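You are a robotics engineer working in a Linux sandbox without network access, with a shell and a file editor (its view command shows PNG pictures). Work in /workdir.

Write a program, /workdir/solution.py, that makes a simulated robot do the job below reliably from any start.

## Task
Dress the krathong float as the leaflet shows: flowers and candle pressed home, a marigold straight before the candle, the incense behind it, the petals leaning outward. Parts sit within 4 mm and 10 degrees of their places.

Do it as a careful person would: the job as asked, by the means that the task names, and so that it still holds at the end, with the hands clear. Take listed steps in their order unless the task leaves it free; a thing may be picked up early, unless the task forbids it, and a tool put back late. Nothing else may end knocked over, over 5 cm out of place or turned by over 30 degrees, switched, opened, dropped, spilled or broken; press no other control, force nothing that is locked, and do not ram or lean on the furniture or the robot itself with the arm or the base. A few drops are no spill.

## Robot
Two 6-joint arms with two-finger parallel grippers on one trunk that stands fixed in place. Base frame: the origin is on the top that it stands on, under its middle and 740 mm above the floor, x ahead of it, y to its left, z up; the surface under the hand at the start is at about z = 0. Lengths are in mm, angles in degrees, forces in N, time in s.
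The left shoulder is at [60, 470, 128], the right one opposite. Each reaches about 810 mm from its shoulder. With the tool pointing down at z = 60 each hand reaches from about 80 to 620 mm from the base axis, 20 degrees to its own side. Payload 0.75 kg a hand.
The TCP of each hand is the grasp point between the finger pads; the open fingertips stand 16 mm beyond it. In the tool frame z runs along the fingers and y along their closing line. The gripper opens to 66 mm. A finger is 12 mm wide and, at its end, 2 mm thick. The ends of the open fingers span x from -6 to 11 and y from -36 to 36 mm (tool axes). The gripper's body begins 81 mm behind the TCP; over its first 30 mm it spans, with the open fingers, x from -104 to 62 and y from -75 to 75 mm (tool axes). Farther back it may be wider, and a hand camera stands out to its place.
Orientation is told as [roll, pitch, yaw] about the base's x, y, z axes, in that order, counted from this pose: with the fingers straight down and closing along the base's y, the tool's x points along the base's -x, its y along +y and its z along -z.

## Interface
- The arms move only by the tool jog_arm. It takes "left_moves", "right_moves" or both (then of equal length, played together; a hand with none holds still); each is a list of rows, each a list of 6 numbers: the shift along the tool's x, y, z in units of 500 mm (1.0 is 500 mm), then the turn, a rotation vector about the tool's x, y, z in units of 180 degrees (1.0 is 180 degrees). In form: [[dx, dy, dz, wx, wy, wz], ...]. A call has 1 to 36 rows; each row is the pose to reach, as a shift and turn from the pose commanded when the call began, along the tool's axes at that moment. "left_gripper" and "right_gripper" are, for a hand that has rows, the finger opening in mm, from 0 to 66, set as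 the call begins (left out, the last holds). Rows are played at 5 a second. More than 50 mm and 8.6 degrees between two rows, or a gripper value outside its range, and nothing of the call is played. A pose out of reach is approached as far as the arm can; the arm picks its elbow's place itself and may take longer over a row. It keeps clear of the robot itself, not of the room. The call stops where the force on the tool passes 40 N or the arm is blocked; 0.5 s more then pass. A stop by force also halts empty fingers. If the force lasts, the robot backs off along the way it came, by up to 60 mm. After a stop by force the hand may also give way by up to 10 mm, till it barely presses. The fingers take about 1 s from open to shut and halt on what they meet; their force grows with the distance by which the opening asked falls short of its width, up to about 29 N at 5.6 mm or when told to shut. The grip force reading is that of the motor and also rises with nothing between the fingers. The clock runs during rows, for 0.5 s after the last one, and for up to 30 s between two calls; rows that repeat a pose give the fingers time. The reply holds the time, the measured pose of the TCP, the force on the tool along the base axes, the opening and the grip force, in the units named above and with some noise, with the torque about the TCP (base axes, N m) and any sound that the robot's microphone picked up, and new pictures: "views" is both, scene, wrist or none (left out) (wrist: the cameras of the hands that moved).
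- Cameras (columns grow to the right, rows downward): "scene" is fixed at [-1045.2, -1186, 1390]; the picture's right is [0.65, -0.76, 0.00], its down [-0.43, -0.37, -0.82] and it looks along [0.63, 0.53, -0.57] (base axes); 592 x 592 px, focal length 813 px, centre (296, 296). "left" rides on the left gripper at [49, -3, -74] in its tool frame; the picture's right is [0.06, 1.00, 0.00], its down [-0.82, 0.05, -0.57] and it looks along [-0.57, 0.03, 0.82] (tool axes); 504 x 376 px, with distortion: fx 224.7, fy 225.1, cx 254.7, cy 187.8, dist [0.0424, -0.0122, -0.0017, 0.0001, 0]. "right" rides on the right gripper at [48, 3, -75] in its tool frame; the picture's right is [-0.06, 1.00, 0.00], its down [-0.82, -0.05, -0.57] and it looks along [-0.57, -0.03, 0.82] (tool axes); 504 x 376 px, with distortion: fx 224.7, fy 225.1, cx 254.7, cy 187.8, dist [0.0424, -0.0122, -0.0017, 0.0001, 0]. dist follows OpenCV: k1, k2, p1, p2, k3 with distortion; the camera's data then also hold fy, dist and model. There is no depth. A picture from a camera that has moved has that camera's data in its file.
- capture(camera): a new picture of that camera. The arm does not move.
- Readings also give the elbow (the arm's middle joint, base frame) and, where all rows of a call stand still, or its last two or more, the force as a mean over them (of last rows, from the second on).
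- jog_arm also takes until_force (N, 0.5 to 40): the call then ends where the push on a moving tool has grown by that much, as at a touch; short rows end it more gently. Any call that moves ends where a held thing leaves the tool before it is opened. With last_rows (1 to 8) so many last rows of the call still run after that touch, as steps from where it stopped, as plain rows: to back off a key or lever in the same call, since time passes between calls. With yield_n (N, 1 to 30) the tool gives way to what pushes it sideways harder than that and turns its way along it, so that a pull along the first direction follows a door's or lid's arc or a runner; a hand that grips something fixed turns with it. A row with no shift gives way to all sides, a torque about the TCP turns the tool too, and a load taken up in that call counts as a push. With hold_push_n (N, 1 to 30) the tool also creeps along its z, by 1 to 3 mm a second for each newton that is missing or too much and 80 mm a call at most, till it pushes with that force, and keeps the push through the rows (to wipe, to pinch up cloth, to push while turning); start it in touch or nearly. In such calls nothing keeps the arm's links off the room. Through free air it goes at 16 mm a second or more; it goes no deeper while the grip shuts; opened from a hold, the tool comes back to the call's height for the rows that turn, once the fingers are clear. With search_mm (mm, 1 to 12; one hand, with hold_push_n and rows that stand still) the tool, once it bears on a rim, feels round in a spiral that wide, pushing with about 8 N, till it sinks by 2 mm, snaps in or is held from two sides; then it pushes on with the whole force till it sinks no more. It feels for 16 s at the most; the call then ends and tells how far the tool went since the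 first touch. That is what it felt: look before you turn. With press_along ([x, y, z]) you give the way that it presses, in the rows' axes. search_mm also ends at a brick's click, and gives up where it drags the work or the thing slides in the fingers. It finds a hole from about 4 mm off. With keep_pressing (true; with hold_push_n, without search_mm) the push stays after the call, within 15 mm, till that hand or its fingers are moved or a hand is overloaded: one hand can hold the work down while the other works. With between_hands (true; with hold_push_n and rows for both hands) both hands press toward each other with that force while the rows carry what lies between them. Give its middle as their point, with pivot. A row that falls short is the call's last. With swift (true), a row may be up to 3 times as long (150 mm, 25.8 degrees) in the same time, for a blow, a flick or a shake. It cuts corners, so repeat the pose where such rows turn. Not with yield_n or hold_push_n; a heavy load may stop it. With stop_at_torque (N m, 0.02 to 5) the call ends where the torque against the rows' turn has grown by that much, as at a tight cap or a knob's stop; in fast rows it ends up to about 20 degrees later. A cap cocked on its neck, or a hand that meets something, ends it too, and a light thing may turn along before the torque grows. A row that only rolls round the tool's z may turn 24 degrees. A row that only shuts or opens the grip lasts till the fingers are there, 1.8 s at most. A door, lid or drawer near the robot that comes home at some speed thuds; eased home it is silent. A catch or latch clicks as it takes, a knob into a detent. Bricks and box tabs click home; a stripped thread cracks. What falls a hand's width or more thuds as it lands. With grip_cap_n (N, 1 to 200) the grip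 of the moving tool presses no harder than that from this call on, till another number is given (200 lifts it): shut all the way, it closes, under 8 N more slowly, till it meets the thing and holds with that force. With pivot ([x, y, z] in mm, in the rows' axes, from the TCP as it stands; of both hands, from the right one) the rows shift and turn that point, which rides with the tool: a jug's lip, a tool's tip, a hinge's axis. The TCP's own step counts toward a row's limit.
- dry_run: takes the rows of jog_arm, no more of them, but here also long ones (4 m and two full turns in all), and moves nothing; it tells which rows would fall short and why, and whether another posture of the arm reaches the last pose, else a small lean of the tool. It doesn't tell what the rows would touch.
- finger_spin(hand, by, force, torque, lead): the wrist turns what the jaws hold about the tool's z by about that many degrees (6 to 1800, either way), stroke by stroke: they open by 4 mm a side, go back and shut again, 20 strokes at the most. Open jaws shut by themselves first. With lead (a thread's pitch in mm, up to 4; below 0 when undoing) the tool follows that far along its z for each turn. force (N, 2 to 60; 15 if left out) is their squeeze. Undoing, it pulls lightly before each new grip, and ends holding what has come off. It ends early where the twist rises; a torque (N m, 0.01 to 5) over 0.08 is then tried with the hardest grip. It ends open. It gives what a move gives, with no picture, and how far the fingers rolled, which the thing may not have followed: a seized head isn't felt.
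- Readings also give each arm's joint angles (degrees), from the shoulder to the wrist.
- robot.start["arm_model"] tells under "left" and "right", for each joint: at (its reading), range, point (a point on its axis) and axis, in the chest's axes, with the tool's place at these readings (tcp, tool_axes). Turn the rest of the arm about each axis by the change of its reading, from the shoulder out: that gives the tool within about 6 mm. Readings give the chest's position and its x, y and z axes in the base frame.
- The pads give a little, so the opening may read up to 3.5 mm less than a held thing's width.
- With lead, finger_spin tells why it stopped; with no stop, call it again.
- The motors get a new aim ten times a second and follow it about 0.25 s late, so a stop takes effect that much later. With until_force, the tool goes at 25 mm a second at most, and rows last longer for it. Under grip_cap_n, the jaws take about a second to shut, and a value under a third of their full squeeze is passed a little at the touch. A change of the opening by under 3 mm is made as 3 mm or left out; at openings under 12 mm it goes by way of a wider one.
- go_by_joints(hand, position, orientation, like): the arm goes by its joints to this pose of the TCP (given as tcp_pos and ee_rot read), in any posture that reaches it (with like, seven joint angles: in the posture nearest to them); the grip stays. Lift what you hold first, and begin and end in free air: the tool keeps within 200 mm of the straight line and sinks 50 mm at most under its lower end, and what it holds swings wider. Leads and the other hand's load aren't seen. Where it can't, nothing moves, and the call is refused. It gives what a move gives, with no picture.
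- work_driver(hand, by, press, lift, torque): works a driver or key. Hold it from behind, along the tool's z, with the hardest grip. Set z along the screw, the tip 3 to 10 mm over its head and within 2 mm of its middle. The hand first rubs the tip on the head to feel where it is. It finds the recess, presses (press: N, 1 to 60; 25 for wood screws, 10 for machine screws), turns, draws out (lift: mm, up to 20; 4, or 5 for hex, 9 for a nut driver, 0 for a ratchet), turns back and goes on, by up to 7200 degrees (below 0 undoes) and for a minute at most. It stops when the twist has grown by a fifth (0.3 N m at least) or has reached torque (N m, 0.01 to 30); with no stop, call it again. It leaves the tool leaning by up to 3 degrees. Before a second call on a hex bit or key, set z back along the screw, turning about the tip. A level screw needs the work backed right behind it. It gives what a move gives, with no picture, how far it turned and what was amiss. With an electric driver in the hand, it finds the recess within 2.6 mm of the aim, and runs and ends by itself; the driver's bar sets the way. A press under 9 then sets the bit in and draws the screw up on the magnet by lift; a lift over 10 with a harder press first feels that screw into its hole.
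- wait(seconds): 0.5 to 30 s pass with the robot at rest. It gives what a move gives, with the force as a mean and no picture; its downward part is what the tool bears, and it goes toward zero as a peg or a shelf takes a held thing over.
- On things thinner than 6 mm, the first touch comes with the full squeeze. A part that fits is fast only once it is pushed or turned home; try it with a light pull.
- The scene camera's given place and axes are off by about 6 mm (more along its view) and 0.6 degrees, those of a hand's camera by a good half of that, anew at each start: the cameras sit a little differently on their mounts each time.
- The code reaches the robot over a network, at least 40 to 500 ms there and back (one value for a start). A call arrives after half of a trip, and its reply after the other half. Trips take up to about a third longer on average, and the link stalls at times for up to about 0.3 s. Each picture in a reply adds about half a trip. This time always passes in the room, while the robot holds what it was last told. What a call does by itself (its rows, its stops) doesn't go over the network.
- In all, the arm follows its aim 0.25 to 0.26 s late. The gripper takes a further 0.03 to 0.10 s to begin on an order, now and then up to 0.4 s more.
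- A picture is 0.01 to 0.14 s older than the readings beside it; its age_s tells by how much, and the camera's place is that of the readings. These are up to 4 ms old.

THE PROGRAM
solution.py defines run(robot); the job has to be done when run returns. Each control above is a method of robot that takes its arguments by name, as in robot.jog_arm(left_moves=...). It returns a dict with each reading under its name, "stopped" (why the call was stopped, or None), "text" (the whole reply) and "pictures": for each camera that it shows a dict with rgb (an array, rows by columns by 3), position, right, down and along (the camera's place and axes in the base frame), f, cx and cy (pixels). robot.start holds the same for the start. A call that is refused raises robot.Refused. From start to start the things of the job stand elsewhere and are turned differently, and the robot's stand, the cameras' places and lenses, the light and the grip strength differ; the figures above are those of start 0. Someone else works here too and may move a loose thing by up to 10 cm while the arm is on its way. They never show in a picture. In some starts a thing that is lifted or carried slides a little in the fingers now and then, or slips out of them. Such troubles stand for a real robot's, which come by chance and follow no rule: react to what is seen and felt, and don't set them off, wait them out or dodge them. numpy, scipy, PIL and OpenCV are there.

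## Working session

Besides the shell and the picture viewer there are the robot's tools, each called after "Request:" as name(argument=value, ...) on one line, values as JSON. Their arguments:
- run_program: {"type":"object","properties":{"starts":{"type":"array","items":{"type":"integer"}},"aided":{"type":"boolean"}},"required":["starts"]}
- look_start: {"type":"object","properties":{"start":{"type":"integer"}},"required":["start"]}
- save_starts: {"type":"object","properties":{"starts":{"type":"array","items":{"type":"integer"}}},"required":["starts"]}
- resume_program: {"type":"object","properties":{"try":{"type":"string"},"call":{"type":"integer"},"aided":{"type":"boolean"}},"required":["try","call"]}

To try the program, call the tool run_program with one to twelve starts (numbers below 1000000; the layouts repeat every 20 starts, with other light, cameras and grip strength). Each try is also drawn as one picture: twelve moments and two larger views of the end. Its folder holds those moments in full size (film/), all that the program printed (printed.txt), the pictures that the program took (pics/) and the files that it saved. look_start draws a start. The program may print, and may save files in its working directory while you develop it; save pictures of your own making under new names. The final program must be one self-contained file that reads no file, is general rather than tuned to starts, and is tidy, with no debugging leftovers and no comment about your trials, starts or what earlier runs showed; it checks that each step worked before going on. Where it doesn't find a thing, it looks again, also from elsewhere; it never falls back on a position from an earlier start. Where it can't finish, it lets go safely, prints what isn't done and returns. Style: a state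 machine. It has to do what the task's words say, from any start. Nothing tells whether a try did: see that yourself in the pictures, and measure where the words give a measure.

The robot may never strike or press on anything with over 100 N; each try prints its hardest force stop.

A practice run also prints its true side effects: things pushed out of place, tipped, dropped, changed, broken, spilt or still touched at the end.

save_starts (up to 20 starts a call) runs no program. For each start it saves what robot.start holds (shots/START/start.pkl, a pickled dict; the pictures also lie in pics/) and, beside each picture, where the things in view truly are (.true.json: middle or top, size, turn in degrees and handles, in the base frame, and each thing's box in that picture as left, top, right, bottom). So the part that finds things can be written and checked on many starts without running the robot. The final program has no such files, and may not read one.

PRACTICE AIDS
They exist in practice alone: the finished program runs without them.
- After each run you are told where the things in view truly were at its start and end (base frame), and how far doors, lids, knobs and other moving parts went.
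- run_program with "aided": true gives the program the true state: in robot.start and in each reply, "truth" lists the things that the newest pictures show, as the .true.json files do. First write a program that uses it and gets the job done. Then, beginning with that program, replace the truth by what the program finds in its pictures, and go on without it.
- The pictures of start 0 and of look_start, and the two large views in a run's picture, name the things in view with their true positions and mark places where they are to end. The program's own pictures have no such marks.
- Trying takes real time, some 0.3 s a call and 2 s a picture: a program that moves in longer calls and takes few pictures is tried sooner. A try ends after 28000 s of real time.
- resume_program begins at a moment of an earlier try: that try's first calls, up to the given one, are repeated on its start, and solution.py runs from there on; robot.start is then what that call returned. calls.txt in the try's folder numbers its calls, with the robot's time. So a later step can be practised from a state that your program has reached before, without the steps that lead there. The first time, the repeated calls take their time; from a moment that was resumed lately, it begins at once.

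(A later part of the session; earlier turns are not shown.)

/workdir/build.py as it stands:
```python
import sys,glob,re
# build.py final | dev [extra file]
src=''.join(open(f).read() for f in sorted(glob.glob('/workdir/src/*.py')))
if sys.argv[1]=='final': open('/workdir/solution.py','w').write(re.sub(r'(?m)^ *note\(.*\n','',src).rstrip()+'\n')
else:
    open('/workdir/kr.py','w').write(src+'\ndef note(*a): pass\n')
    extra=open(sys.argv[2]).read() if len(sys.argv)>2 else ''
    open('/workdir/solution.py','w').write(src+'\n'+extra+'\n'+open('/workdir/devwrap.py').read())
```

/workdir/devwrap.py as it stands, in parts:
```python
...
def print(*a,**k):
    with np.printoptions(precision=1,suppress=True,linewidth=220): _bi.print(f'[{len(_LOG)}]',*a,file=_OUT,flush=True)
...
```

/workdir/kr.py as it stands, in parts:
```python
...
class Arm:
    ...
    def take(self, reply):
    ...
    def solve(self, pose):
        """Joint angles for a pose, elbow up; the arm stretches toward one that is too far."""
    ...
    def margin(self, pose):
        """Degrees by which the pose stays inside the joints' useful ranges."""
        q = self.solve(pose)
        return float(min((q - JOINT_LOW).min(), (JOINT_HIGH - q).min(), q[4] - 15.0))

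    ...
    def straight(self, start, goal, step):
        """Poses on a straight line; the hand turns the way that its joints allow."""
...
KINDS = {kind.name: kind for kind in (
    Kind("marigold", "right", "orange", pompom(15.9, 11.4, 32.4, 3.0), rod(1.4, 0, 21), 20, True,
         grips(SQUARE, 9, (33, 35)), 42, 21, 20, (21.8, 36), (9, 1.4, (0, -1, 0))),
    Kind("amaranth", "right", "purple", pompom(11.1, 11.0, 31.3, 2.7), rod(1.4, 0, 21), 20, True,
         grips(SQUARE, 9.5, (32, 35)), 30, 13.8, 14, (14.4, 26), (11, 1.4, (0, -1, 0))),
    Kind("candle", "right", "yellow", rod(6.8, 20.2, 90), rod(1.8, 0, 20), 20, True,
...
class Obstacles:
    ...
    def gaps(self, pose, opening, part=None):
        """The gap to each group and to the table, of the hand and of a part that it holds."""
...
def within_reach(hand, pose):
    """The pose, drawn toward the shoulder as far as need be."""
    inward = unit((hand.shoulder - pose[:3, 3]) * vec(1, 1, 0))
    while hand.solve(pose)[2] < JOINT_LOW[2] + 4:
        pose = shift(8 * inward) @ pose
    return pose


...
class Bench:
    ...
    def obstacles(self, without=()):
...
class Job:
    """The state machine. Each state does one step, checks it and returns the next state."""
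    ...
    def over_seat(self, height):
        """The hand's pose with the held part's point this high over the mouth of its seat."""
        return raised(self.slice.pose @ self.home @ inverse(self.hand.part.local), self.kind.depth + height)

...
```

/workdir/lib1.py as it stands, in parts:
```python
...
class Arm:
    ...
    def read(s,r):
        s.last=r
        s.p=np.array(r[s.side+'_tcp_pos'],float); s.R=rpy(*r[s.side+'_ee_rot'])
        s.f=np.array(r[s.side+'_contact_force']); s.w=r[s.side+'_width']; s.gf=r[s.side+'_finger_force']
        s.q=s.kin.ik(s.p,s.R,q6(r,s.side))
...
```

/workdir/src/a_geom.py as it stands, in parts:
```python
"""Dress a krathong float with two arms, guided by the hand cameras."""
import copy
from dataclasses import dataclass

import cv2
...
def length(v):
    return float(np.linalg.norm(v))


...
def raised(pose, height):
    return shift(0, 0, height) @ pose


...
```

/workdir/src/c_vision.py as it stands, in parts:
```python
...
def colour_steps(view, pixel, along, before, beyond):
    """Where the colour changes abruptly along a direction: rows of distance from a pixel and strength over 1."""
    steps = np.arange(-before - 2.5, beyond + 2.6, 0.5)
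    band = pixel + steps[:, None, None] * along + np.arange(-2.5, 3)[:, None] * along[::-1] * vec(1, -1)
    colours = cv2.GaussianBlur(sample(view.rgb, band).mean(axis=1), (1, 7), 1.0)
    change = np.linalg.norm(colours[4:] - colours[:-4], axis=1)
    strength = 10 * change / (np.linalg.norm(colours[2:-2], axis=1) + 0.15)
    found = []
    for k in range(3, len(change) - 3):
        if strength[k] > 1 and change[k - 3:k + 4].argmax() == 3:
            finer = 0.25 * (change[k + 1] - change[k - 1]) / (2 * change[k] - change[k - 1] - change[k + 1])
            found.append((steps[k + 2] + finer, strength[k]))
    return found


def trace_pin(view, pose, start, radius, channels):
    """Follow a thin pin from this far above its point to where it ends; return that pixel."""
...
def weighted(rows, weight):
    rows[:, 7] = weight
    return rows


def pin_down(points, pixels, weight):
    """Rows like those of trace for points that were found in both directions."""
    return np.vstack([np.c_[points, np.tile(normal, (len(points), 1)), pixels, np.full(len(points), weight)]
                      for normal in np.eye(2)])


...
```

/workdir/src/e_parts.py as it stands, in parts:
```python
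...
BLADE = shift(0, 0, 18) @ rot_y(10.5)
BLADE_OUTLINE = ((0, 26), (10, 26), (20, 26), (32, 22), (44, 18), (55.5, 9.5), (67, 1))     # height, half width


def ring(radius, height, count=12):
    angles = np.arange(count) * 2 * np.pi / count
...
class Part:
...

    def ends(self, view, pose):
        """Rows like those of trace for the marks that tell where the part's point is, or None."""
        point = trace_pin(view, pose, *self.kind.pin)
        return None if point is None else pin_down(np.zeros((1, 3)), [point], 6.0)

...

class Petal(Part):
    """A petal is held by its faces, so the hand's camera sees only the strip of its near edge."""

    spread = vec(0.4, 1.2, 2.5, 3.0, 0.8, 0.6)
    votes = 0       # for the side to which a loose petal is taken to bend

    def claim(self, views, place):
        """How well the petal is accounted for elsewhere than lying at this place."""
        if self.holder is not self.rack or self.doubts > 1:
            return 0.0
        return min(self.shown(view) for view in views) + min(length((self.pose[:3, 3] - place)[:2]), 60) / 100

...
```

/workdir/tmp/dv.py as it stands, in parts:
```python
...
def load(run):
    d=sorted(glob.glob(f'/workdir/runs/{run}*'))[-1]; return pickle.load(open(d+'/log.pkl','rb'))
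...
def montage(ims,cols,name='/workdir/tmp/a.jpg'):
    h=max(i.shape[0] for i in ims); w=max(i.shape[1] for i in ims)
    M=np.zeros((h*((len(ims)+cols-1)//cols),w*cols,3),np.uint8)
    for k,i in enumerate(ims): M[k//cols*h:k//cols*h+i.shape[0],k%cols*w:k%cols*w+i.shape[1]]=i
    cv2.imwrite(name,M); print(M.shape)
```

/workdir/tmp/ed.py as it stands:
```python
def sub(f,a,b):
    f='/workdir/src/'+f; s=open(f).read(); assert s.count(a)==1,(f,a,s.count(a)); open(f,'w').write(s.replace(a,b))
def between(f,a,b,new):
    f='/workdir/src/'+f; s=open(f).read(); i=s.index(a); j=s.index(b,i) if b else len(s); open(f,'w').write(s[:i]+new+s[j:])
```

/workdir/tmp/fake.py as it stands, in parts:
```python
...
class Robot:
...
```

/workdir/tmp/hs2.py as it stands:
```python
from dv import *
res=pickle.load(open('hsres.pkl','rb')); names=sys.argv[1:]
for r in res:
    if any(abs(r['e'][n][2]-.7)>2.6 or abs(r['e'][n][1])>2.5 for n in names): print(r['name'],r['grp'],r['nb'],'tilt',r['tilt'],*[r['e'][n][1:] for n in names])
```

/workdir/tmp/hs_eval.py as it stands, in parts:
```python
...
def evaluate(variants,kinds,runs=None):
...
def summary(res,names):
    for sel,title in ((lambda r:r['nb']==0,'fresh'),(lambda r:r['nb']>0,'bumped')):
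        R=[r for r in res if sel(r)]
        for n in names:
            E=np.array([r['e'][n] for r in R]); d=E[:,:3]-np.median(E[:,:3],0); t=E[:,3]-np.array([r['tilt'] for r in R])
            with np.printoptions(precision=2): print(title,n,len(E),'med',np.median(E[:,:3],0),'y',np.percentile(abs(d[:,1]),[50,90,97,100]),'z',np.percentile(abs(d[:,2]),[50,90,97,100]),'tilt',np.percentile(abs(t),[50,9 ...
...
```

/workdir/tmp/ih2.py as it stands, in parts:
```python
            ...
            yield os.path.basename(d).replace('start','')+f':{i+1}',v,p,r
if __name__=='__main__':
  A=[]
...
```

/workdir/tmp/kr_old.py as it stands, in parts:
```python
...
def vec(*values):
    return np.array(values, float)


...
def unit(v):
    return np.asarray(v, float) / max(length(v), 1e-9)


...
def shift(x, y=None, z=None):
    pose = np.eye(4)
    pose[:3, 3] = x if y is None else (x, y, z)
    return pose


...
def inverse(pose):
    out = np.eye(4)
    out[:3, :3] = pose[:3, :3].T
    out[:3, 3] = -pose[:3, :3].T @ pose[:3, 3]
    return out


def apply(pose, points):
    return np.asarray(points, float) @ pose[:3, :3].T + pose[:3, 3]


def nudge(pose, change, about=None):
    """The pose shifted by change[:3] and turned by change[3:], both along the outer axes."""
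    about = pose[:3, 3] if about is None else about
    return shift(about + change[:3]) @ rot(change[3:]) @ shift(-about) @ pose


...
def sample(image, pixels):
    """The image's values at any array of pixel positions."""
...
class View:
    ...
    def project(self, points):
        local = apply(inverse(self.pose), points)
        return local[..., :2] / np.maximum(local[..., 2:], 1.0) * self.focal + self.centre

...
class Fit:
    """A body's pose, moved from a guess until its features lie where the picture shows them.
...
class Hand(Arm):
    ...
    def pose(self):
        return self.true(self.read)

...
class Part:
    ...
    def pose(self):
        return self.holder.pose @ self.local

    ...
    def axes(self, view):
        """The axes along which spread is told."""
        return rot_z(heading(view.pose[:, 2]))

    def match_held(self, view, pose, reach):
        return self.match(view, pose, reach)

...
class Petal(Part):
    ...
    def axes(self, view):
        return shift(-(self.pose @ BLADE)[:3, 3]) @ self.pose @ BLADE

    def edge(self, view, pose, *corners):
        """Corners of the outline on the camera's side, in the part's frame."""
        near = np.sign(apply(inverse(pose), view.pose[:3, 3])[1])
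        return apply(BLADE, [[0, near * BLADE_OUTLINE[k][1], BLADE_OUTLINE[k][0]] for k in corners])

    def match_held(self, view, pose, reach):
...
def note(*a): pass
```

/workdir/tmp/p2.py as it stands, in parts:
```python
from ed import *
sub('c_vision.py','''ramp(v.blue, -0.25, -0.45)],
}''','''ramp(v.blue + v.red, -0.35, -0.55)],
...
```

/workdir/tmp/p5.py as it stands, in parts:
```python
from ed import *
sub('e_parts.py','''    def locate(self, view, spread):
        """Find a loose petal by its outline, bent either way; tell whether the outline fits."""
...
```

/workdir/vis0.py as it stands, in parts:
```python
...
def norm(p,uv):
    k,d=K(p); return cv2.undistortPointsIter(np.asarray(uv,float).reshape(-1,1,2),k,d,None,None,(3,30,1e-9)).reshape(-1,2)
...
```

View /workdir/tmp/a.jpg

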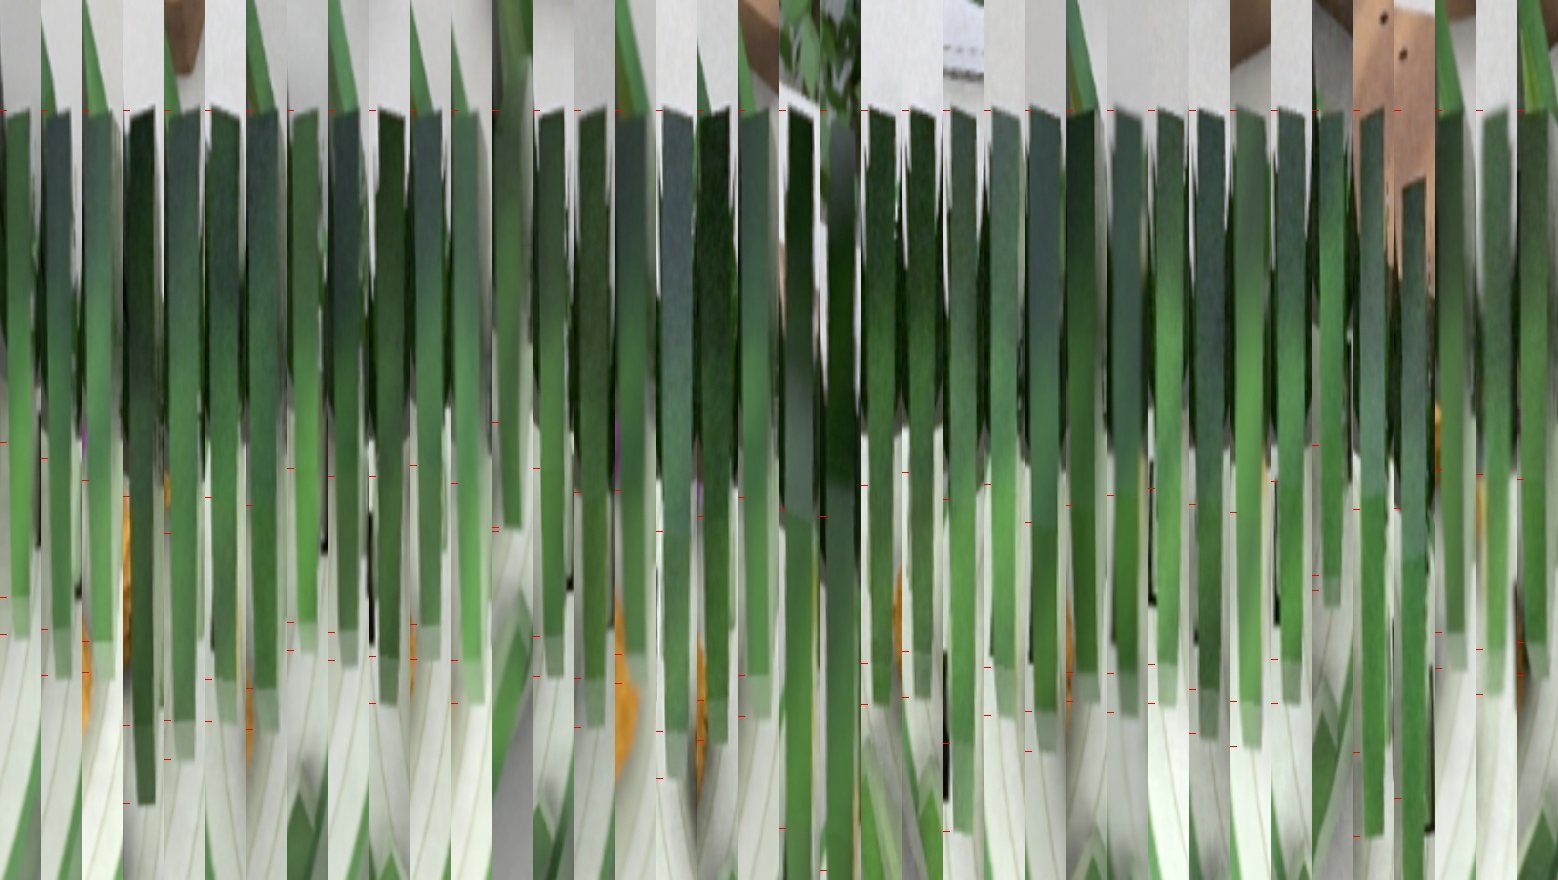

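```bash
cd /workdir/tmp; cat > hs5.py <<'E'
from dv import *
D=pickle.load(open('strips.pkl','rb'))
def prof(rgb):
    c=cv2.GaussianBlur(rgb[:,15:26].mean(1),(1,7),1.0)   # 0.5 px steps
    d=np.zeros_like(c); d[2:-2]=c[4:]-c[:-4]
    slope=np.median([np.roll(d,k,0) for k in (-9,-7,-5,5,7,9)],axis=0)
    return 10*np.linalg.norm(d-slope,axis=1)/(np.linalg.norm(c,axis=1)+.15)
t=np.arange(-25,175,.5); S=[]; B=[]; O=[]
for d in D:
    if d['t'][1]>160 or d['t'][0]-d['t'][1]<5: continue
    p=prof(d['rgb']); row=[]; off=[]
    for m in d['t']:
        w=np.abs(t-m)<2.6; row.append(p[w].max()); off.append(t[w][p[w].argmax()]-m)
    ins=(t>6)&(t<d['t'][1]-5)&(np.abs(t-d['t'][2])>5)
    B.append([np.median(p[ins]),p[ins].max()]); S.append(row); O.append(off)
S=np.array(S);B=np.array(B);O=np.array(O)
np.set_printoptions(precision=2)
print(len(S)); print('base wid v44 apex'); print(np.percentile(S,[3,10,25,50,75],axis=0)); print('inside med,max'); print(np.percentile(B,[10,50,90,97],axis=0))
for k in range(4): g=S[:,k]>2*B[:,1]; print(k,g.mean(),(S[:,k]>B[:,1]).mean(),np.median(O[g,k]),O[g,k].std())
E
python hs5.py
```

```text
Traceback (most recent call last):
  File "/workdir/tmp/hs5.py", line 13, in <module>
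    w=np.abs(t-m)<2.6; row.append(p[w].max()); off.append(t[w][p[w].argmax()]-m)
                                  ~~~~~~~~^^
ValueError: zero-size array to reduction operation maximum which has no identity
```

```bash
cd /workdir/tmp; sed -i "s/if d\['t'\]\[1\]>160 or/if d['t'][0]>165 or/" hs5.py; python hs5.py
```

```text
517
base wid v44 apex
[[ 0.63  0.88  0.13  0.99]
 [ 1.22  1.6   0.19  2.53]
 [ 2.06  2.17  0.28  6.3 ]
 [ 3.09  2.81  0.4   9.34]
 [ 4.03  3.45  0.6  12.01]]
inside med,max
[[0.08 0.27]
 [0.15 0.54]
 [0.25 1.04]
 [0.31 1.54]]
0 0.9013539651837524 0.9593810444874274 -0.015627884161503403 0.5206894455986781
1 0.8878143133462283 0.9690522243713733 -0.385944847131924 0.23114856254795613
2 0.06769825918762089 0.34622823984526113 0.8312859491949496 1.032403843637504
3 0.9709864603481625 0.9806576402321083 0.5 0.4208140809459321
```

```bash
cd /workdir/tmp; cat > hs6.py <<'E'
from dv import *
D=pickle.load(open('strips.pkl','rb')); res=pickle.load(open('hsres.pkl','rb'))
exec(open('hs5.py').read().split('t=np.arange')[0].split("'rb'))")[1])
t=np.arange(-25,175,.5); ims=[]
k=0
for d in D:
    r=res[k]
    if not r['name'].endswith(f":{d['n']}"): continue
    k+=1
    if r['name'] in sys.argv[1:]:
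        p=prof(d['rgb']); pk=[(float(t[i]),round(float(p[i]),1)) for i in range(9,len(t)-9) if p[i]>.35 and p[i-3:i+4].argmax()==3]
        print(r['name'],d['t'],r['e']['old'][1:4],[x for x in pk if abs(x[0])<12 or d['t'][1]-20<x[0]<d['t'][0]+15])
        im=(255*np.clip(d['rgb']*.75,0,1)**.75).astype(np.uint8)[...,::-1]; im=cv2.resize(im,None,fx=2,fy=1.5,interpolation=cv2.INTER_LINEAR)
        for x in d['t']: y=int((x+25)*3); im[y:y+1,:9]=(0,0,255)
        ims.append(im)
    if k==len(res): break
montage(ims,38)
E
python hs6.py 036_15:503 036_15:505 036_15:508 036_15:514 036_15:525 036_15:536 036_0:516 036_0:518 036_0:495 034_0:513 036_19:431 036_19:433 029_16:503 036_10:510 029_16:398
```

```text
029_16:398 [124.5 118.5  83.3   0. ] [ 1.1 -2.   3. ] [(-3.0, 1.3), (1.0, 9.1), (4.0, 4.1), (114.5, 1.2), (117.5, 2.2), (122.0, 1.5), (125.5, 2.2), (129.0, 0.7)]
029_16:503 [137.5 128.9  88.5   0. ] [0.9 3.5 0.1] [(-3.5, 1.8), (0.5, 10.3), (3.5, 6.2), (125.0, 1.0), (128.0, 2.4), (134.5, 1.6), (138.0, 2.9), (141.5, 0.8)]
034_0:513 [134.7 125.7  85.5   0. ] [ 0.3 -1.6  2.1] [(-3.0, 1.4), (1.0, 8.1), (4.0, 5.0), (121.5, 0.6), (125.0, 1.9), (129.0, 0.7), (132.5, 1.1), (136.0, 2.9)]
036_0:495 [126.  119.8  83.6   0. ] [-0.3 -3.5  0.1] [(-3.5, 1.4), (1.0, 8.9), (4.0, 5.5), (116.0, 0.7), (119.0, 1.9), (124.5, 2.1), (128.0, 3.6), (131.5, 0.9)]
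036_0:516 [139.4 129.6  87.6   0. ] [-0.4 -3.6  1.6] [(4.0, 0.6), (7.5, 1.9), (11.0, 0.8), (126.0, 0.8), (129.5, 1.7), (136.0, 1.1), (139.5, 1.9), (143.0, 0.6)]
036_0:518 [140.7 130.9  88.5   0. ] [-1.2 -5.1  0.4] [(5.5, 0.9), (9.0, 2.6), (127.0, 0.7), (130.5, 1.7), (137.5, 1.2), (141.0, 2.2), (144.5, 0.7)]
036_10:510 [141.6 131.7  89.5   0. ] [ 0.6 -1.4  0.2] [(-3.0, 1.5), (1.0, 11.7), (3.5, 5.2), (7.5, 0.7), (114.0, 0.6), (118.0, 0.5), (122.0, 0.4), (127.5, 1.1), (131.0, 3.1), (134.5, 0.6), (139.5, 2.3), (142.5, 4.6), (146.5, 1.3)]
036_15:503 [109.6 106.2  76.3   0. ] [ 0.4 -5.9  3. ] [(-9.5, 0.8), (-3.5, 0.9), (0.5, 4.7), (3.5, 1.4), (88.5, 0.6), (92.0, 0.7), (99.5, 0.4), (103.0, 0.8), (106.0, 2.5), (109.5, 0.5), (120.0, 0.4)]
036_15:505 [109.3 106.   76.3   0. ] [ 0.6 -6.1  0.6] [(-10.0, 0.8), (-3.0, 0.7), (0.5, 3.7), (4.0, 1.1), (10.5, 0.5), (87.5, 0.4), (91.5, 0.4), (102.5, 0.5), (106.0, 1.6), (109.5, 2.4), (112.5, 4.0), (116.5, 1.0)]
036_15:508 [109.2 105.9  76.2   0. ] [ 0.3 -6.1  1.1] [(-7.5, 0.4), (-3.5, 1.2), (0.5, 4.7), (4.0, 1.5), (10.5, 0.4), (86.5, 0.4), (102.5, 1.2), (105.5, 2.4), (109.5, 2.2), (112.5, 3.3), (116.5, 0.9), (120.0, 0.5)]
036_15:514 [129.3 121.8  83.7   0. ] [ 4.5 -6.1  7.3] [(-9.5, 2.9), (-4.5, 0.9), (-1.0, 2.7), (2.5, 0.6), (10.0, 0.4), (112.0, 0.6), (121.5, 5.8), (125.5, 1.1), (130.0, 0.6), (137.5, 1.3), (141.5, 2.1)]
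036_15:525 [128.7 120.5  82.3   0. ] [ 1.4 -5.9  1.8] [(-9.0, 1.6), (-5.0, 5.2), (-2.0, 2.7), (3.5, 0.4), (9.0, 0.4), (11.5, 0.6), (102.5, 0.4), (105.5, 0.5), (108.0, 0.4), (112.0, 0.4), (117.5, 1.3), (122.5, 0.5), (125.0, 1.4), (128.5, 6.1), (132.0, 1.1)]
036_15:536 [129.4 120.5  81.6   0. ] [ 1.2 -2.1  2.3] [(-3.5, 1.5), (0.5, 6.4), (3.5, 2.0), (11.0, 0.4), (120.0, 0.9), (127.0, 1.2), (130.5, 3.1), (134.0, 0.7)]
036_19:431 [132.8 122.7  82.7   0. ] [2.2 5.7 0.3] [(-3.5, 1.3), (1.0, 6.2), (3.5, 4.4), (8.0, 0.6), (119.5, 0.5), (122.5, 1.2), (129.5, 1.3), (132.5, 2.4), (136.5, 0.7)]
036_19:433 [132.9 122.4  82.3   0. ] [1.7 6.5 0.5] [(-3.5, 1.2), (1.0, 6.1), (3.5, 4.3), (9.0, 0.5), (119.0, 0.8), (122.0, 1.5), (129.5, 1.4), (132.5, 2.6), (136.5, 0.8)]
(600, 3116, 3)
```

View /workdir/tmp/a.jpg

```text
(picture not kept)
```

```bash
cd /workdir/tmp; cat > hs7.py <<'E'
from hs_eval import *
import kr_old, itertools
def steps_(view, pixel, along, before, beyond):
    steps = np.arange(-before - 2.5, beyond + 2.6, 0.5)
    band = pixel + steps[:, None, None] * along + np.arange(-2.5, 3)[:, None] * along[::-1] * vec(1, -1)
    colours = cv2.GaussianBlur(sample(view.rgb, band).mean(axis=1), (1, 7), 1.0)
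    change = np.linalg.norm(colours[4:] - colours[:-4], axis=1)
    strength = 10 * change / (np.linalg.norm(colours[2:-2], axis=1) + 0.15)
    found = []
    for k in range(3, len(change) - 3):
        if strength[k] > .5 and change[k - 3:k + 4].argmax() == 3:
            finer = 0.25 * (change[k + 1] - change[k - 1]) / (2 * change[k] - change[k - 1] - change[k + 1])
            found.append((steps[k + 2] + finer, strength[k]))
    return found
SL=((0,0),(4,2),(8,2),(12,3),(16,4.5))
def make(sp,bsp,reset,sig=(.8,.5,.6),W=(2,5,2.5),debug=None):
    def fn(self,view,s):
        if s['bump']:
            self.bumped=True
            if reset: self.gripped=self.local
        spread=self.spread-type(self).spread+vec(*(bsp if getattr(self,'bumped',0) else sp))
        hand=self.holder; frame=shift(hand.pose[:3,3])@self.axes(view)
        fit=Fit(view,self.pose,lambda pose,reach:self.match_held(view,pose,reach),spread*vec(1,.3,.3,.3,1,1),(14,6,3),frame)
        marks=self.edge(view,fit.pose,6,2,0); marks[0,1]*=-1
        apex,widest,base=view.project(apply(fit.pose,marks)); down=unit(widest-apex)
        where=lambda pose:(view.project(apply(pose,marks))-apex)@down
        guesses=[hand.pose@shift(0,0,sl)@self.gripped for sl,_ in SL]
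        exp=np.array([where(g) for g in guesses])
        J=np.array([where(frame@nudge(np.eye(4),np.eye(6)[k]*spread[k])@inverse(frame)@guesses[1])-exp[1] for k in(1,2,3)]).T
        C=J@J.T
        steps=steps_(view,apex,down,45-exp[0,0],exp[0,2]+35)
        upper=[x for x in steps if x[0]<exp[-1,0]+25]; lower=[x for x in steps if x[0]>exp[-1,1]-30]
        best=(-99,)
        for a in upper+[None]:
          for w in lower+[None]:
            for b in lower+[None]:
                if w is None and b is None or w and b and not 0<=b[0]-w[0]<22: continue
                got=[a,w,b]; seen=[k for k in range(3) if got[k]]
                t=np.array([got[k][0] for k in seen]); noise=np.array([sig[0],sig[1],2.5 if b is w else sig[2]])
                used={x for x in got if x}
                ev=sum(1.5*min(np.log(x[1]/.3),2.6) for x in used)-1.5*sum(max(np.log(x[1]/1.0),0) for x in steps if x not in used and (a[0] if a else exp[-1,0]+10)<x[0]<t[-1])
                ev+=2.5*(b is w)
                cov=(C+np.diag(noise**2))[np.ix_(seen,seen)]; d=t-exp[:,seen]
                d2=(d@np.linalg.inv(cov)*d).sum(1)
                m=ev-.5*np.log(np.linalg.det(cov/25))-5*np.log1p(d2/7)-np.array([x[1] for x in SL])
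                if m.max()>best[0]: best=(m.max(),m,seen,t,noise,got)
        if len(best)>1:
            _,m,seen,t,noise,got=best; wt=np.exp(m-m.max()); slide=wt@np.array([x[0] for x in SL])/wt.sum()
            ends=np.array([[*marks[k],*down,*(apex+x*down),W[k]*(sig[k]/noise[k])**2] for k,x in zip(seen,t)])
            def match(pose,reach): return np.vstack([self.match_held(view,pose,reach),np.c_[apply(pose,ends[:,:3]),ends[:,3:]]])
            fit=Fit(view,hand.pose@shift(0,0,slide)@self.gripped,match,spread,(20,6,3),frame)
            self.local=inverse(hand.pose)@fit.pose
            return len(seen)+(got[1] is got[2])*.5+round(slide)*10
        self.local=inverse(hand.pose)@fit.pose
        return 0
    return fn
if __name__=='__main__':
  V={'old':(kr_old,old),
 'a':(kr_old,make((.4,1.2,1.6,1.5,.8,.6),(.4,1.5,2,5,.8,.6),False)),
 'b':(kr_old,make((.4,1.2,1.6,1.5,.8,.6),(.4,1,1.5,5,.8,.6),True)),
  }
  res=evaluate(V,['petal']); pickle.dump(res,open('hsres.pkl','wb')); summary(res,V)
E
time python hs7.py; python hs2.py a | cut -c1-70 | pr -2 -t -w 150
```

```text
fresh old 465 med [-0.81  0.15  0.69] y [0.52 1.17 1.54 4.8 ] z [0.57 1.79 2.76 6.82] tilt [0.76 1.74 2.11 4.93]
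fresh a 465 med [-0.77  0.12  0.82] y [0.51 1.19 1.59 4.71] z [0.48 1.33 2.21 5.54] tilt [0.74 1.64 1.87 3.45]
fresh b 465 med [-0.77  0.12  0.82] y [0.51 1.19 1.59 4.71] z [0.48 1.33 2.21 5.54] tilt [0.74 1.64 1.87 3.45]
bumped old 102 med [-1.09  0.47 -0.76] y [0.89 3.44 4.07 6.88] z [1.84 3.16 5.17 7.96] tilt [ 2.24  5.36 33.   78.37]
bumped a 102 med [-1.03  0.56  0.18] y [0.62 3.02 4.78 7.54] z [ 1.52  5.92  9.12 24.44] tilt [ 1.12  6.54  8.18 16.99]
bumped b 102 med [-0.76  0.07  0.59] y [0.4  1.13 2.97 5.49] z [0.81 1.78 2.72 5.34] tilt [ 0.74  2.72 37.76 78.49]
029_16:376 372 0 tilt 1 [ 4.6 -1.7  1.7	 3. ]				   036_15:570 500 6 tilt 10 [ 2.1 -3.6	5.4 12. ]
029_16:503 498 0 tilt 2 [1.  3.8 0.2 3. ]				   036_15:577 500 7 tilt 8 [ 2.4 -3.5  3.8 12. ]
029_16:506 498 0 tilt 3 [0.9 4.2 1.9 3. ]				   036_15:580 500 7 tilt 9 [ 2.1 -3.1  4.8 12. ]
029_16:524 521 0 tilt 3 [4.8 1.	 1.6 3. ]				   036_15:587 500 8 tilt 6 [ 1.7 -3.2  2.4 12. ]
029_16:551 548 0 tilt 3 [4.1 0.5 1.7 2. ]				   036_15:589 500 8 tilt 7 [ 3.8 -5.7  1.7  3. ]
029_16:553 548 0 tilt 5 [4.  0.1 4.8 2. ]				   036_15:596 500 9 tilt 7 [ 2.5 -3.1  2.7 32. ]
034_0:442 437 0 tilt 2 [ 0.3 -2.2  1.2	3. ]				   036_15:598 500 9 tilt 9 [-2.5 -6.4  3.6 12. ]
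034_14:604 544 6 tilt 2 [1.5 3.7 8.5 2. ]				   036_15:601 500 9 tilt 10 [-2.1 -6.4	2.6 12. ]
034_14:624 544 8 tilt 2 [0.9 4.9 9.5 2. ]				   036_15:607 500 10 tilt 8 [ 2.3 -3.9	4.8 32. ]
034_14:627 544 8 tilt 2 [ 1.4  4.9 10.2 12. ]				   036_15:610 500 10 tilt 10 [-2.7 -6.4	 2.4 12. ]
034_14:633 544 9 tilt 3 [ 1.   5.6 10.3 12. ]				   036_15:616 500 11 tilt 8 [ 1.9 -3.4	4.7 32. ]
034_14:635 544 9 tilt 3 [ 1.   5.5  9.9 12. ]				   036_15:619 500 11 tilt 9 [ 1.  -2.7	6.5 63. ]
034_14:638 544 9 tilt 3 [1.2 3.9 9.2 2. ]				   036_15:625 500 12 tilt 15 [ 2.1 -4.	 9.8 12. ]
036_0:521 513 0 tilt 3 [ 0.3 -2.5  2.3 13. ]				   036_15:627 500 12 tilt 9 [-4.2 -5.5	7.5  2. ]
036_15:514 500 1 tilt 9 [ 4.3 -4.4  9.	53. ]				   036_15:630 500 12 tilt 10 [ 2.9 -5.7	 2.6 13. ]
036_15:517 500 1 tilt 8 [ 0.9 -5.   7.6 53. ]				   036_15:637 500 13 tilt 8 [ 3.1 -3.6	3.2 12. ]
036_15:525 500 2 tilt 6 [ 0.2 -4.4  4.9 73. ]				   036_15:640 500 13 tilt 9 [ 3.2 -3.7	4.1 12. ]
036_15:528 500 2 tilt 6 [ 1.2 -9.   5.5 13. ]				   036_15:647 500 14 tilt 7 [ 2.1 -3.1	1.8 12. ]
036_15:538 500 3 tilt 6 [ 2.  -6.2  5.6 13. ]				   036_15:650 500 14 tilt 11 [-5.3 -4.1	 9.5  2. ]
036_15:541 500 3 tilt 7 [ 1.4 -7.5  6.7 13. ]				   036_15:656 500 15 tilt 14 [-4.9  9.7 27.7 13.5]
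036_15:547 500 4 tilt 12 [ 4.1 -6.1  7.	  3. ]				   036_15:658 500 15 tilt 13 [-7.   9.5 30.  12.5]
036_15:550 500 4 tilt 12 [ 2.1 -2.6  9.4 12. ]				   036_15:661 500 15 tilt 10 [ 0.2 24.6 23.2  3.5]
036_15:556 500 5 tilt 4 [-2.4 -4.4  6.1	 2. ]				   036_19:431 425 0 tilt 2 [2.2 5.7 0.3 3. ]
036_15:559 500 5 tilt 5 [-2.5 -4.3  5.1	 2. ]				   036_19:433 425 0 tilt 2 [1.7 6.4 0.5 3. ]
036_15:565 500 6 tilt 15 [ 2.5 -3.2 10.9 12. ]				   036_19:436 425 0 tilt 3 [2.4 5.3 1.5 3. ]
036_15:567 500 6 tilt 9 [-4.2 -5.   6.8	 2. ]
real	0m15.313s
user	0m15.582s
sys	0m0.491s
```

```bash
cd /workdir/tmp; python hs2.py b | cut -c1-70 | pr -2 -t -w 150; awk -F'[][]' '$2>=420 && $2<=442' ../runs/036_start19/notes.txt | grep -v agree | cut -c1-150; awk -F'[][]' '$2>=655 && $2<=672' ../runs/036_start15/notes.txt | grep -v agree | cut -c1-190
```

```text
029_16:376 372 0 tilt 1 [ 4.6 -1.7  1.7	 3. ]				   036_15:514 500 1 tilt 9 [ 3.6 -0.4 12.2  3. ]
029_16:503 498 0 tilt 2 [1.  3.8 0.2 3. ]				   036_15:547 500 4 tilt 12 [ 0.1  4.  10.8  2. ]
029_16:506 498 0 tilt 3 [0.9 4.2 1.9 3. ]				   036_15:637 500 13 tilt 8 [ 1.8 -2.2 15.8  2. ]
029_16:524 521 0 tilt 3 [4.8 1.	 1.6 3. ]				   036_15:640 500 13 tilt 9 [ 3.5 -4.7 23.2  2. ]
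029_16:551 548 0 tilt 3 [4.1 0.5 1.7 2. ]				   036_15:650 500 14 tilt 11 [ 5.6 -0.6 49.1 32. ]
029_16:553 548 0 tilt 5 [4.  0.1 4.8 2. ]				   036_15:656 500 15 tilt 14 [ 3.1  0.3 68.9  2. ]
029_16:562 548 1 tilt 4 [ 0.4  3.3  0.9 13. ]				   036_19:431 425 0 tilt 2 [2.2 5.7 0.3 3. ]
034_0:442 437 0 tilt 2 [ 0.3 -2.2  1.2	3. ]				   036_19:433 425 0 tilt 2 [1.7 6.4 0.5 3. ]
036_0:521 513 0 tilt 3 [ 0.3 -2.5  2.3 13. ]				   036_19:436 425 0 tilt 3 [2.4 5.3 1.5 3. ]
[421] locate [52, 46] 59 78 [-1.7  0.5 -1.5] [-0.   0.6  0.3 -0.2  0.8  0. ]
[424] taken over 5.0 [-0.9 -0.5  0.2 -0.3 -0.1  0.4]
[429] slice [258.1  41. ] -117.6 trim [ 2.3 -0.1  0. ] n 359 doubt [1.68, 1.51, 0.95, 0.49, 0.47, 0.34]
[429] == carry
[429] place cost 0.0 seat 13 [56.3 31.1 70.4 10.4 75.7 14.1]
[431] slice [259.5  36.4] -117.2 trim [-1.1 -0.6 -0.4] n 136 doubt [0.9, 0.9, 1.33, 0.5, 0.51, 0.48]
[431] in hand [ 0.1  4.1  1.3 -0.   0.1  0. ] 31 31 [ 0.  -0.1  0.1]
[431] off [ 4.7  6.2 29.3] turn [-0.3 -0.4 -0.1]
[431] == align
[433] slice [259.   35.9] -117.1 trim [-0.9 -0.6 -0.3] n 148 doubt [0.51, 0.46, 0.62, 0.23, 0.24, 0.36]
[433] in hand [-0.   4.5  0.8 -0.4  0.2 -0.1] 23 25 [ 0.  -0.1  0.1]
[433] off [-1.7  1.5 15.6] turn [-0.3  0.5  0.3]
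[434] creep [ 0.7 -0.5 -0.2] left over [ 0.2 -0.2 -3. ]
[435] creep [ 0.8 -0.  -0.3] left over [0.  1.6 4. ]
[436] slice [258.8  35.6] -117.0 trim [-0.8 -0.6 -0.3] n 131 doubt [0.46, 0.46, 0.66, 0.24, 0.25, 0.37]
[436] off [-0.5 -1.4  0.8] turn [-1.7  1.  -0.1]
[436] == enter
[437] creep [ 0.5  0.1 -0.5] left over [-0.7 -0.2 -1.4]
[437] probe [ 0.7  0.2 -2.1] [-1.3 -2.3  1. ]
[438] probe [ 0.9  0.8 -4.1] [-1.4 -2.1  0.8]
[438] entered [ 0.9  0.8 -4.1] [-1.4 -2.1  0.8]
[438] == sink
[439] sunk -7.97 [0.8 0.5 1.5] 4.7
[440] sunk -9.94 [0.5 1.  2.2] 4.7
[441] sunk -17.56 [1.2 1.8 2.8] 4.7
[441] == press
[441] == release
[656] slice [242.5 105.9] 106.8 trim [-0.2 -0.  -0. ] n 257 doubt [0.43, 0.45, 0.67, 0.34, 0.36, 0.3]
[656] in hand [ 0.  -0.1 -0.3 -0.2 -0.1  0. ] 5 9 [-52.7   0. ]
[656] off [ 5.5 14.1 12.6] turn [4.2 1.1 4.3]
[656] == align
[658] slice [242.4 105.8] 106.8 trim [-0.3 -0.1 -0. ] n 229 doubt [0.44, 0.4, 0.63, 0.32, 0.33, 0.32]
[658] in hand [-0.3  4.1 19.5  9.2  0.9 -0.2] 6 18 [ 8.5 -0.5]
[658] off [ 7.8 -8.1 39.6] turn [-6.6 -6.3 -0.9]
[659] creep [ 3.7 -2.7  0.9] left over [ -4.2   6.8 -13.4]
[660] creep [ 2.2 -1.4  1. ] left over [-4.5  4.6 -8. ]
[661] slice [241.7 105.7] 106.7 trim [-0.2 -0.1 -0. ] n 169 doubt [0.49, 0.4, 0.66, 0.38, 0.38, 0.41]
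[661] in hand [ 0.3  5.1 17.5  9.2 -0.4  0. ] 2 29 [-14.9  -0.8  -0. ]
[661] off [ 4.  -4.7 21.5] turn [-3.  -2.9  1.4]
[661] == enter
[662] TROUBLE the left arm stopped: stopped in row 10 (left hand): the force on the tool passed its limit at 40 N (the readings are from after the stop); the commanded pose is now the measur
[662] == recover
[666] slice [241.3 104.8] 106.7 trim [-0.   0.2 -0.1] n 119 doubt [2.33, 2.28, 1.82, 0.44, 0.52, 0.88]
[666] == carry
[666] place cost 116.22 seat 14 [-75.7  44.9  95.6  22.7  85.3 -59.4]
[666] TROUBLE no seat for the petal can be reached
[666] == recover
[669] slice [241.2 104.8] 106.8 trim [-0.   0.2 -0.1] n 117 doubt [1.75, 1.23, 0.48, 0.16, 0.16, 0.83]
[669] == carry
[669] place cost 116.22 seat 14 [-75.7  44.9  95.5  22.7  85.3 -59.4]
[669] TROUBLE no seat for the petal can be reached
[669] == give_up
[669] GIVEUP petal
[672] TROUBLE the left arm stopped: out of reach
[672] Not done: 2 x petal not set in the slice.
```

```bash
cd /workdir/tmp; python - <<'E'
from ed import *
sub('c_vision.py','if strength[k] > 1 and change','if strength[k] > 0.5 and change')
sub('c_vision.py','rows of distance from a pixel and strength over 1."""','pairs of distance from a pixel and strength."""')
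between('e_parts.py','    def ends(self, view, pose):\n        """Rows like','class Petal',
'''    def ends(self, view, pose, frame):
        """Rows like those of trace for the marks that tell where the part's point is, and how far it has slid."""
        point = trace_pin(view, pose, *self.kind.pin)
        return None if point is None else pin_down(np.zeros((1, 3)), [point], 6.0), 0.0

    def slid(self, distance):
        """The part's pose if it has slid this far out along the fingers."""
        return self.holder.pose @ shift(0, 0, distance) @ self.gripped

    def track_in_hand(self, view):
        """Find how the part sits between the fingers, starting from how it was gripped."""
        frame = shift(self.holder.pose[:3, 3]) @ self.axes(view)
        fit = Fit(view, self.pose, lambda pose, reach: self.match_held(view, pose, reach), self.spread, (14, 6, 3),
                  frame)
        ends, slide = self.ends(view, fit.pose, frame)
        if ends is not None:
            def match(pose, reach):
                return np.vstack([self.match_held(view, pose, reach), np.c_[apply(pose, ends[:, :3]), ends[:, 3:]]])
            fit = Fit(view, self.slid(slide), match, self.spread, (20, 6, 3), frame)
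        note('in hand', fit.change, 'slide', slide, fit.count, len(fit.misses), ends is not None and fit.misses[-len(ends):])
        if length((fit.change / self.spread)) < 6:
            self.local = inverse(self.holder.pose) @ fit.pose

    def bumped(self, error):
        """The point has met something, and was this much higher than it seemed."""
        self.local = self.gripped = inverse(self.holder.pose) @ raised(self.pose, error)


''')
between('e_parts.py','    def ends(self, view, pose):\n        """The strip ends',None,
'''    def bumped(self, error):
        super().bumped(error)
        self.spread = vec(0.4, 1.0, 1.5, 5.0, 0.8, 0.6)

    def ends(self, view, pose, frame):
        """The strip has three marks: the apex, the widest point, where it turns pale, and the base."""
        marks = self.edge(view, pose, 6, 2, 0)
        marks[0, 1] *= -1
        apex, widest, _ = view.project(apply(pose, marks))
        down = unit(widest - apex)

        def distances(pose):
            return (view.project(apply(pose, marks)) - apex) @ down
        expected = np.array([distances(self.slid(slide)) for slide in SLIDES])
        scatter = np.array([distances(frame @ nudge(np.eye(4), move) @ inverse(frame) @ self.slid(0)) - expected[0]
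                            for move in np.diag(self.spread)[1:4]])
        steps = colour_steps(view, apex, down, 45 - expected[0, 0], expected[0, 2] + 35)
        found, noise, slide = read_marks(steps, expected, scatter.T @ scatter)
        rows = [[*marks[k], *down, *(apex + distance * down), 1.2 / noise[k] ** 2] for k, distance in found.items()]
        return np.array(rows) if rows else None, slide


def read_marks(steps, expected, covariance):
    """Take colour steps along a petal's strip for its marks, in the likeliest way.

    expected holds the marks' distances after each of SLIDES. Gives the distances of the marks that show, their
    errors and the slide. The two lower marks may merge into one; the strip between the marks is plain.
    """
    upper = [step for step in steps if step[0] < expected[-1, 0] + 25] + [None]
    lower = [step for step in steps if step[0] > expected[-1, 1] - 30] + [None]
    best = (-np.inf, {}, None, 0.0)
    for apex, widest, base in itertools.product(upper, lower, lower):
        if not (widest or base) or widest and base and not 0 <= base[0] - widest[0] < 22:
            continue
        found = {k: step[0] for k, step in enumerate((apex, widest, base)) if step}
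        noise, used = vec(0.8, 0.5, 2.5 if base is widest else 0.65), {apex, widest, base} - {None}
        passed = [strength for distance, strength in set(steps) - used
                  if found.get(0, expected[-1, 0] + 10) < distance < max(found.values())]
        evidence = (sum(min(np.log(strength / 0.3), 2.6) for _, strength in used) + 1.7 * (base is widest)
                    - np.log(np.maximum(passed, 1)).sum())
        spread = (covariance + np.diag(noise ** 2))[np.ix_([*found], [*found])]
        misses = [*found.values()] - expected[:, [*found]]
        merits = (1.5 * evidence - np.log(np.linalg.det(spread / 25)) / 2 - SLIDE_TOLLS
                  - 5 * np.log1p((misses @ np.linalg.inv(spread) * misses).sum(axis=1) / 7))
        if merits.max() > best[0]:
            best = (merits.max(), found, noise, np.average(SLIDES, weights=np.exp(merits - merits.max())))
    return best[1:]

''')
sub('e_parts.py','spread = vec(0.4, 1.2, 2.5, 3.0, 0.8, 0.6)','spread = vec(0.4, 1.2, 1.6, 1.5, 0.8, 0.6)')
sub('e_parts.py','# height, half width\n','# height, half width\nSLIDES = vec(0, 4, 8, 12, 16)               # how far a petal may have slid out of the fingers,\nSLIDE_TOLLS = vec(0, 2, 2, 3, 4.5)          # and how unlikely that is, as a logarithm\n')
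sub('a_geom.py','import copy\n','import copy\nimport itertools\n')
E
cd ..; python build.py dev; cd tmp; cat > hs8.py <<'E'
from hs_eval import *
import kr_old, kr
def new(w=None):
    def fn(p,v,s):
        if s['bump']: p.bumped(0)
        if w:
            mh=kr.Petal.match_held
            if s['kind']=='petal': p.match_held=lambda view,pose,reach: weighted(mh(p,view,pose,reach),w)
        p.track_in_hand(v); return 1
    return fn
V={'old':(kr_old,old),'b':(kr,new()),'w':(kr,new(1.5)),'ww':(kr,new(4))}
res=evaluate(V,['petal']); pickle.dump(res,open('hsres.pkl','wb')); summary(res,V)
V={'old':(kr_old,old),'b':(kr,new())}
for k in ('marigold','amaranth','incense'): print(k); summary(evaluate(V,[k]),V)
E
python hs8.py
```

```text
fresh old 465 med [-0.81  0.15  0.69] y [0.52 1.17 1.54 4.8 ] z [0.57 1.79 2.76 6.82] tilt [0.76 1.74 2.11 4.93]
fresh b 465 med [-0.76  0.12  0.83] y [0.51 1.18 1.6  4.77] z [0.48 1.34 2.17 5.57] tilt [0.74 1.63 1.83 3.4 ]
fresh w 465 med [-0.81  0.15  0.6 ] y [0.51 1.14 1.59 4.85] z [0.48 1.39 2.16 5.71] tilt [0.77 1.53 1.83 3.48]
fresh ww 465 med [-0.94  0.05 -0.23] y [0.5  1.18 1.84 5.18] z [0.65 1.76 2.84 7.96] tilt [0.76 1.56 1.86 3.63]
bumped old 102 med [-1.09  0.47 -0.76] y [0.89 3.44 4.07 6.88] z [1.84 3.16 5.17 7.96] tilt [ 2.24  5.36 33.   78.37]
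bumped b 102 med [-0.76  0.07  0.58] y [0.4  1.09 2.03 5.72] z [0.82 1.65 2.77 5.97] tilt [ 0.7   2.37 39.65 78.65]
bumped w 102 med [-0.84 -0.02  0.3 ] y [0.47 1.63 4.11 6.21] z [0.78 1.98 2.38 6.13] tilt [ 0.95  5.45 40.57 78.34]
bumped ww 102 med [-1.13 -0.09 -0.77] y [0.68 2.98 3.82 5.91] z [0.91 2.58 3.63 7.99] tilt [ 1.27 10.87 35.51 40.7 ]
marigold
fresh old 236 med [ 0.31 -0.01 -0.24] y [  0.84  74.82  84.63 179.82] z [ 0.88 49.43 55.12 67.16] tilt [0.68 1.91 3.56 5.42]
fresh b 236 med [ 0.31 -0.01 -0.24] y [  0.84  74.82  84.63 179.82] z [ 0.88 49.43 55.12 67.16] tilt [0.68 1.91 3.56 5.42]
bumped old 15 med [ -1.31  72.69 -27.02] y [ 3.09 72.82 73.03 73.06] z [19.23 27.44 27.76 27.86] tilt [0.37 1.08 1.29 1.34]
bumped b 15 med [ -1.31  72.69 -27.02] y [ 3.09 72.82 73.03 73.06] z [19.23 27.44 27.76 27.86] tilt [0.37 1.08 1.29 1.34]
amaranth
fresh old 240 med [ 0.13  0.05 -9.8 ] y [ 15.81 195.25 246.7  263.72] z [12.15 42.68 56.21 70.23] tilt [0.77 1.88 2.78 6.68]
fresh b 240 med [ 0.13  0.05 -9.8 ] y [ 15.81 195.25 246.7  263.72] z [12.15 42.68 56.21 70.23] tilt [0.77 1.88 2.78 6.68]
bumped old 39 med [-0.51 -0.57 -0.  ] y [  0.52 101.53 183.55 193.8 ] z [ 0.52 43.94 51.22 54.43] tilt [1.32 2.51 3.01 3.22]
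bumped b 39 med [-0.51 -0.57 -0.  ] y [  0.52 101.53 183.55 193.8 ] z [ 0.52 43.94 51.22 54.43] tilt [1.32 2.51 3.01 3.22]
incense
fresh old 177 med [ 0.61 -0.13  0.6 ] y [0.58 1.57 2.4  2.91] z [0.55 1.94 2.65 3.65] tilt [0.47 1.16 1.69 2.54]
fresh b 177 med [ 0.61 -0.13  0.6 ] y [0.58 1.57 2.4  2.91] z [0.55 1.94 2.65 3.65] tilt [0.47 1.16 1.69 2.54]
bumped old 90 med [0.26 0.27 0.39] y [0.49 1.31 1.71 2.61] z [0.6  2.25 2.91 3.31] tilt [0.42 0.97 1.35 1.79]
bumped b 90 med [0.26 0.27 0.39] y [0.49 1.31 1.71 2.61] z [0.6  2.25 2.91 3.31] tilt [0.42 0.97 1.35 1.79]
```

```bash
cd /workdir/tmp; cat > r14.py <<'E'
from fake import *
L=load('036_start14'); r=L[499]
rb=Robot(14); rb.start=pickle.load(open('/workdir/runs/036_start14/start.pkl','rb')); job=Job(rb); h=job.hands['left']; h.take(L[498])
for t,p in zip((job.slice,*job.bench.racks),r['things']): t.pose=p
parts={k:[p for p in job.bench.parts if p.kind.name==k] for k in KINDS}
for s,f in zip(job.slice.seats,r['filled']):
    if f: p=parts[s.kind].pop(); p.holder,p.local,s.part=job.slice,s.home,p
p=parts['petal'].pop(); p.holder=h; p.local=r['part'][1]; h.part=p; job.hand=h; job.kind=p.kind
job.seat=job.slice.seats[14]; job.home=job.seat.home
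goal=job.over_seat(32); print(h.solve(goal),h.solve(h.read))
ob=job.bench.obstacles()
for rise in (0,15,30,50,75,100):
    height=max(h.read[2,3],goal[2,3])+rise
    a,b=(within_reach(h,raised(x,height-x[2,3])) for x in(h.read,goal))
    m=h.straight(a,b,30); print(rise,h.solve(b),min(h.margin(x) for x in m),min(ob.gaps(x,20,p)[:-2].min() for x in m))
E
python r14.py
```

```text
[-71.3  38.3  55.4  -0.3 113.8 156.1] [-59.7  -8.1 103.3   1.8  77.5   2.9]
0 [-71.3  40.4  36.5  -0.4 130.6 156. ] -9.6293134816965 1.619532421477949
15 [-71.3  42.4  29.8  -0.4 135.3 155.9] -14.289632021878134 13.60735279018486
30 [-71.3  40.8  29.9  -0.4 136.9 155.9] -15.886739141048253 24.63972826201255
50 [-71.3  36.3  34.   -0.4 137.2 155.9] -16.244867738903167 44.00183390117203
75 [-71.3  33.4  34.   -0.5 140.1 155.9] -19.095793527730393 67.25803110582001
100 [-71.3  31.3  32.6  -0.5 143.7 155.9] -22.681330452730208 70.48102429506261
```

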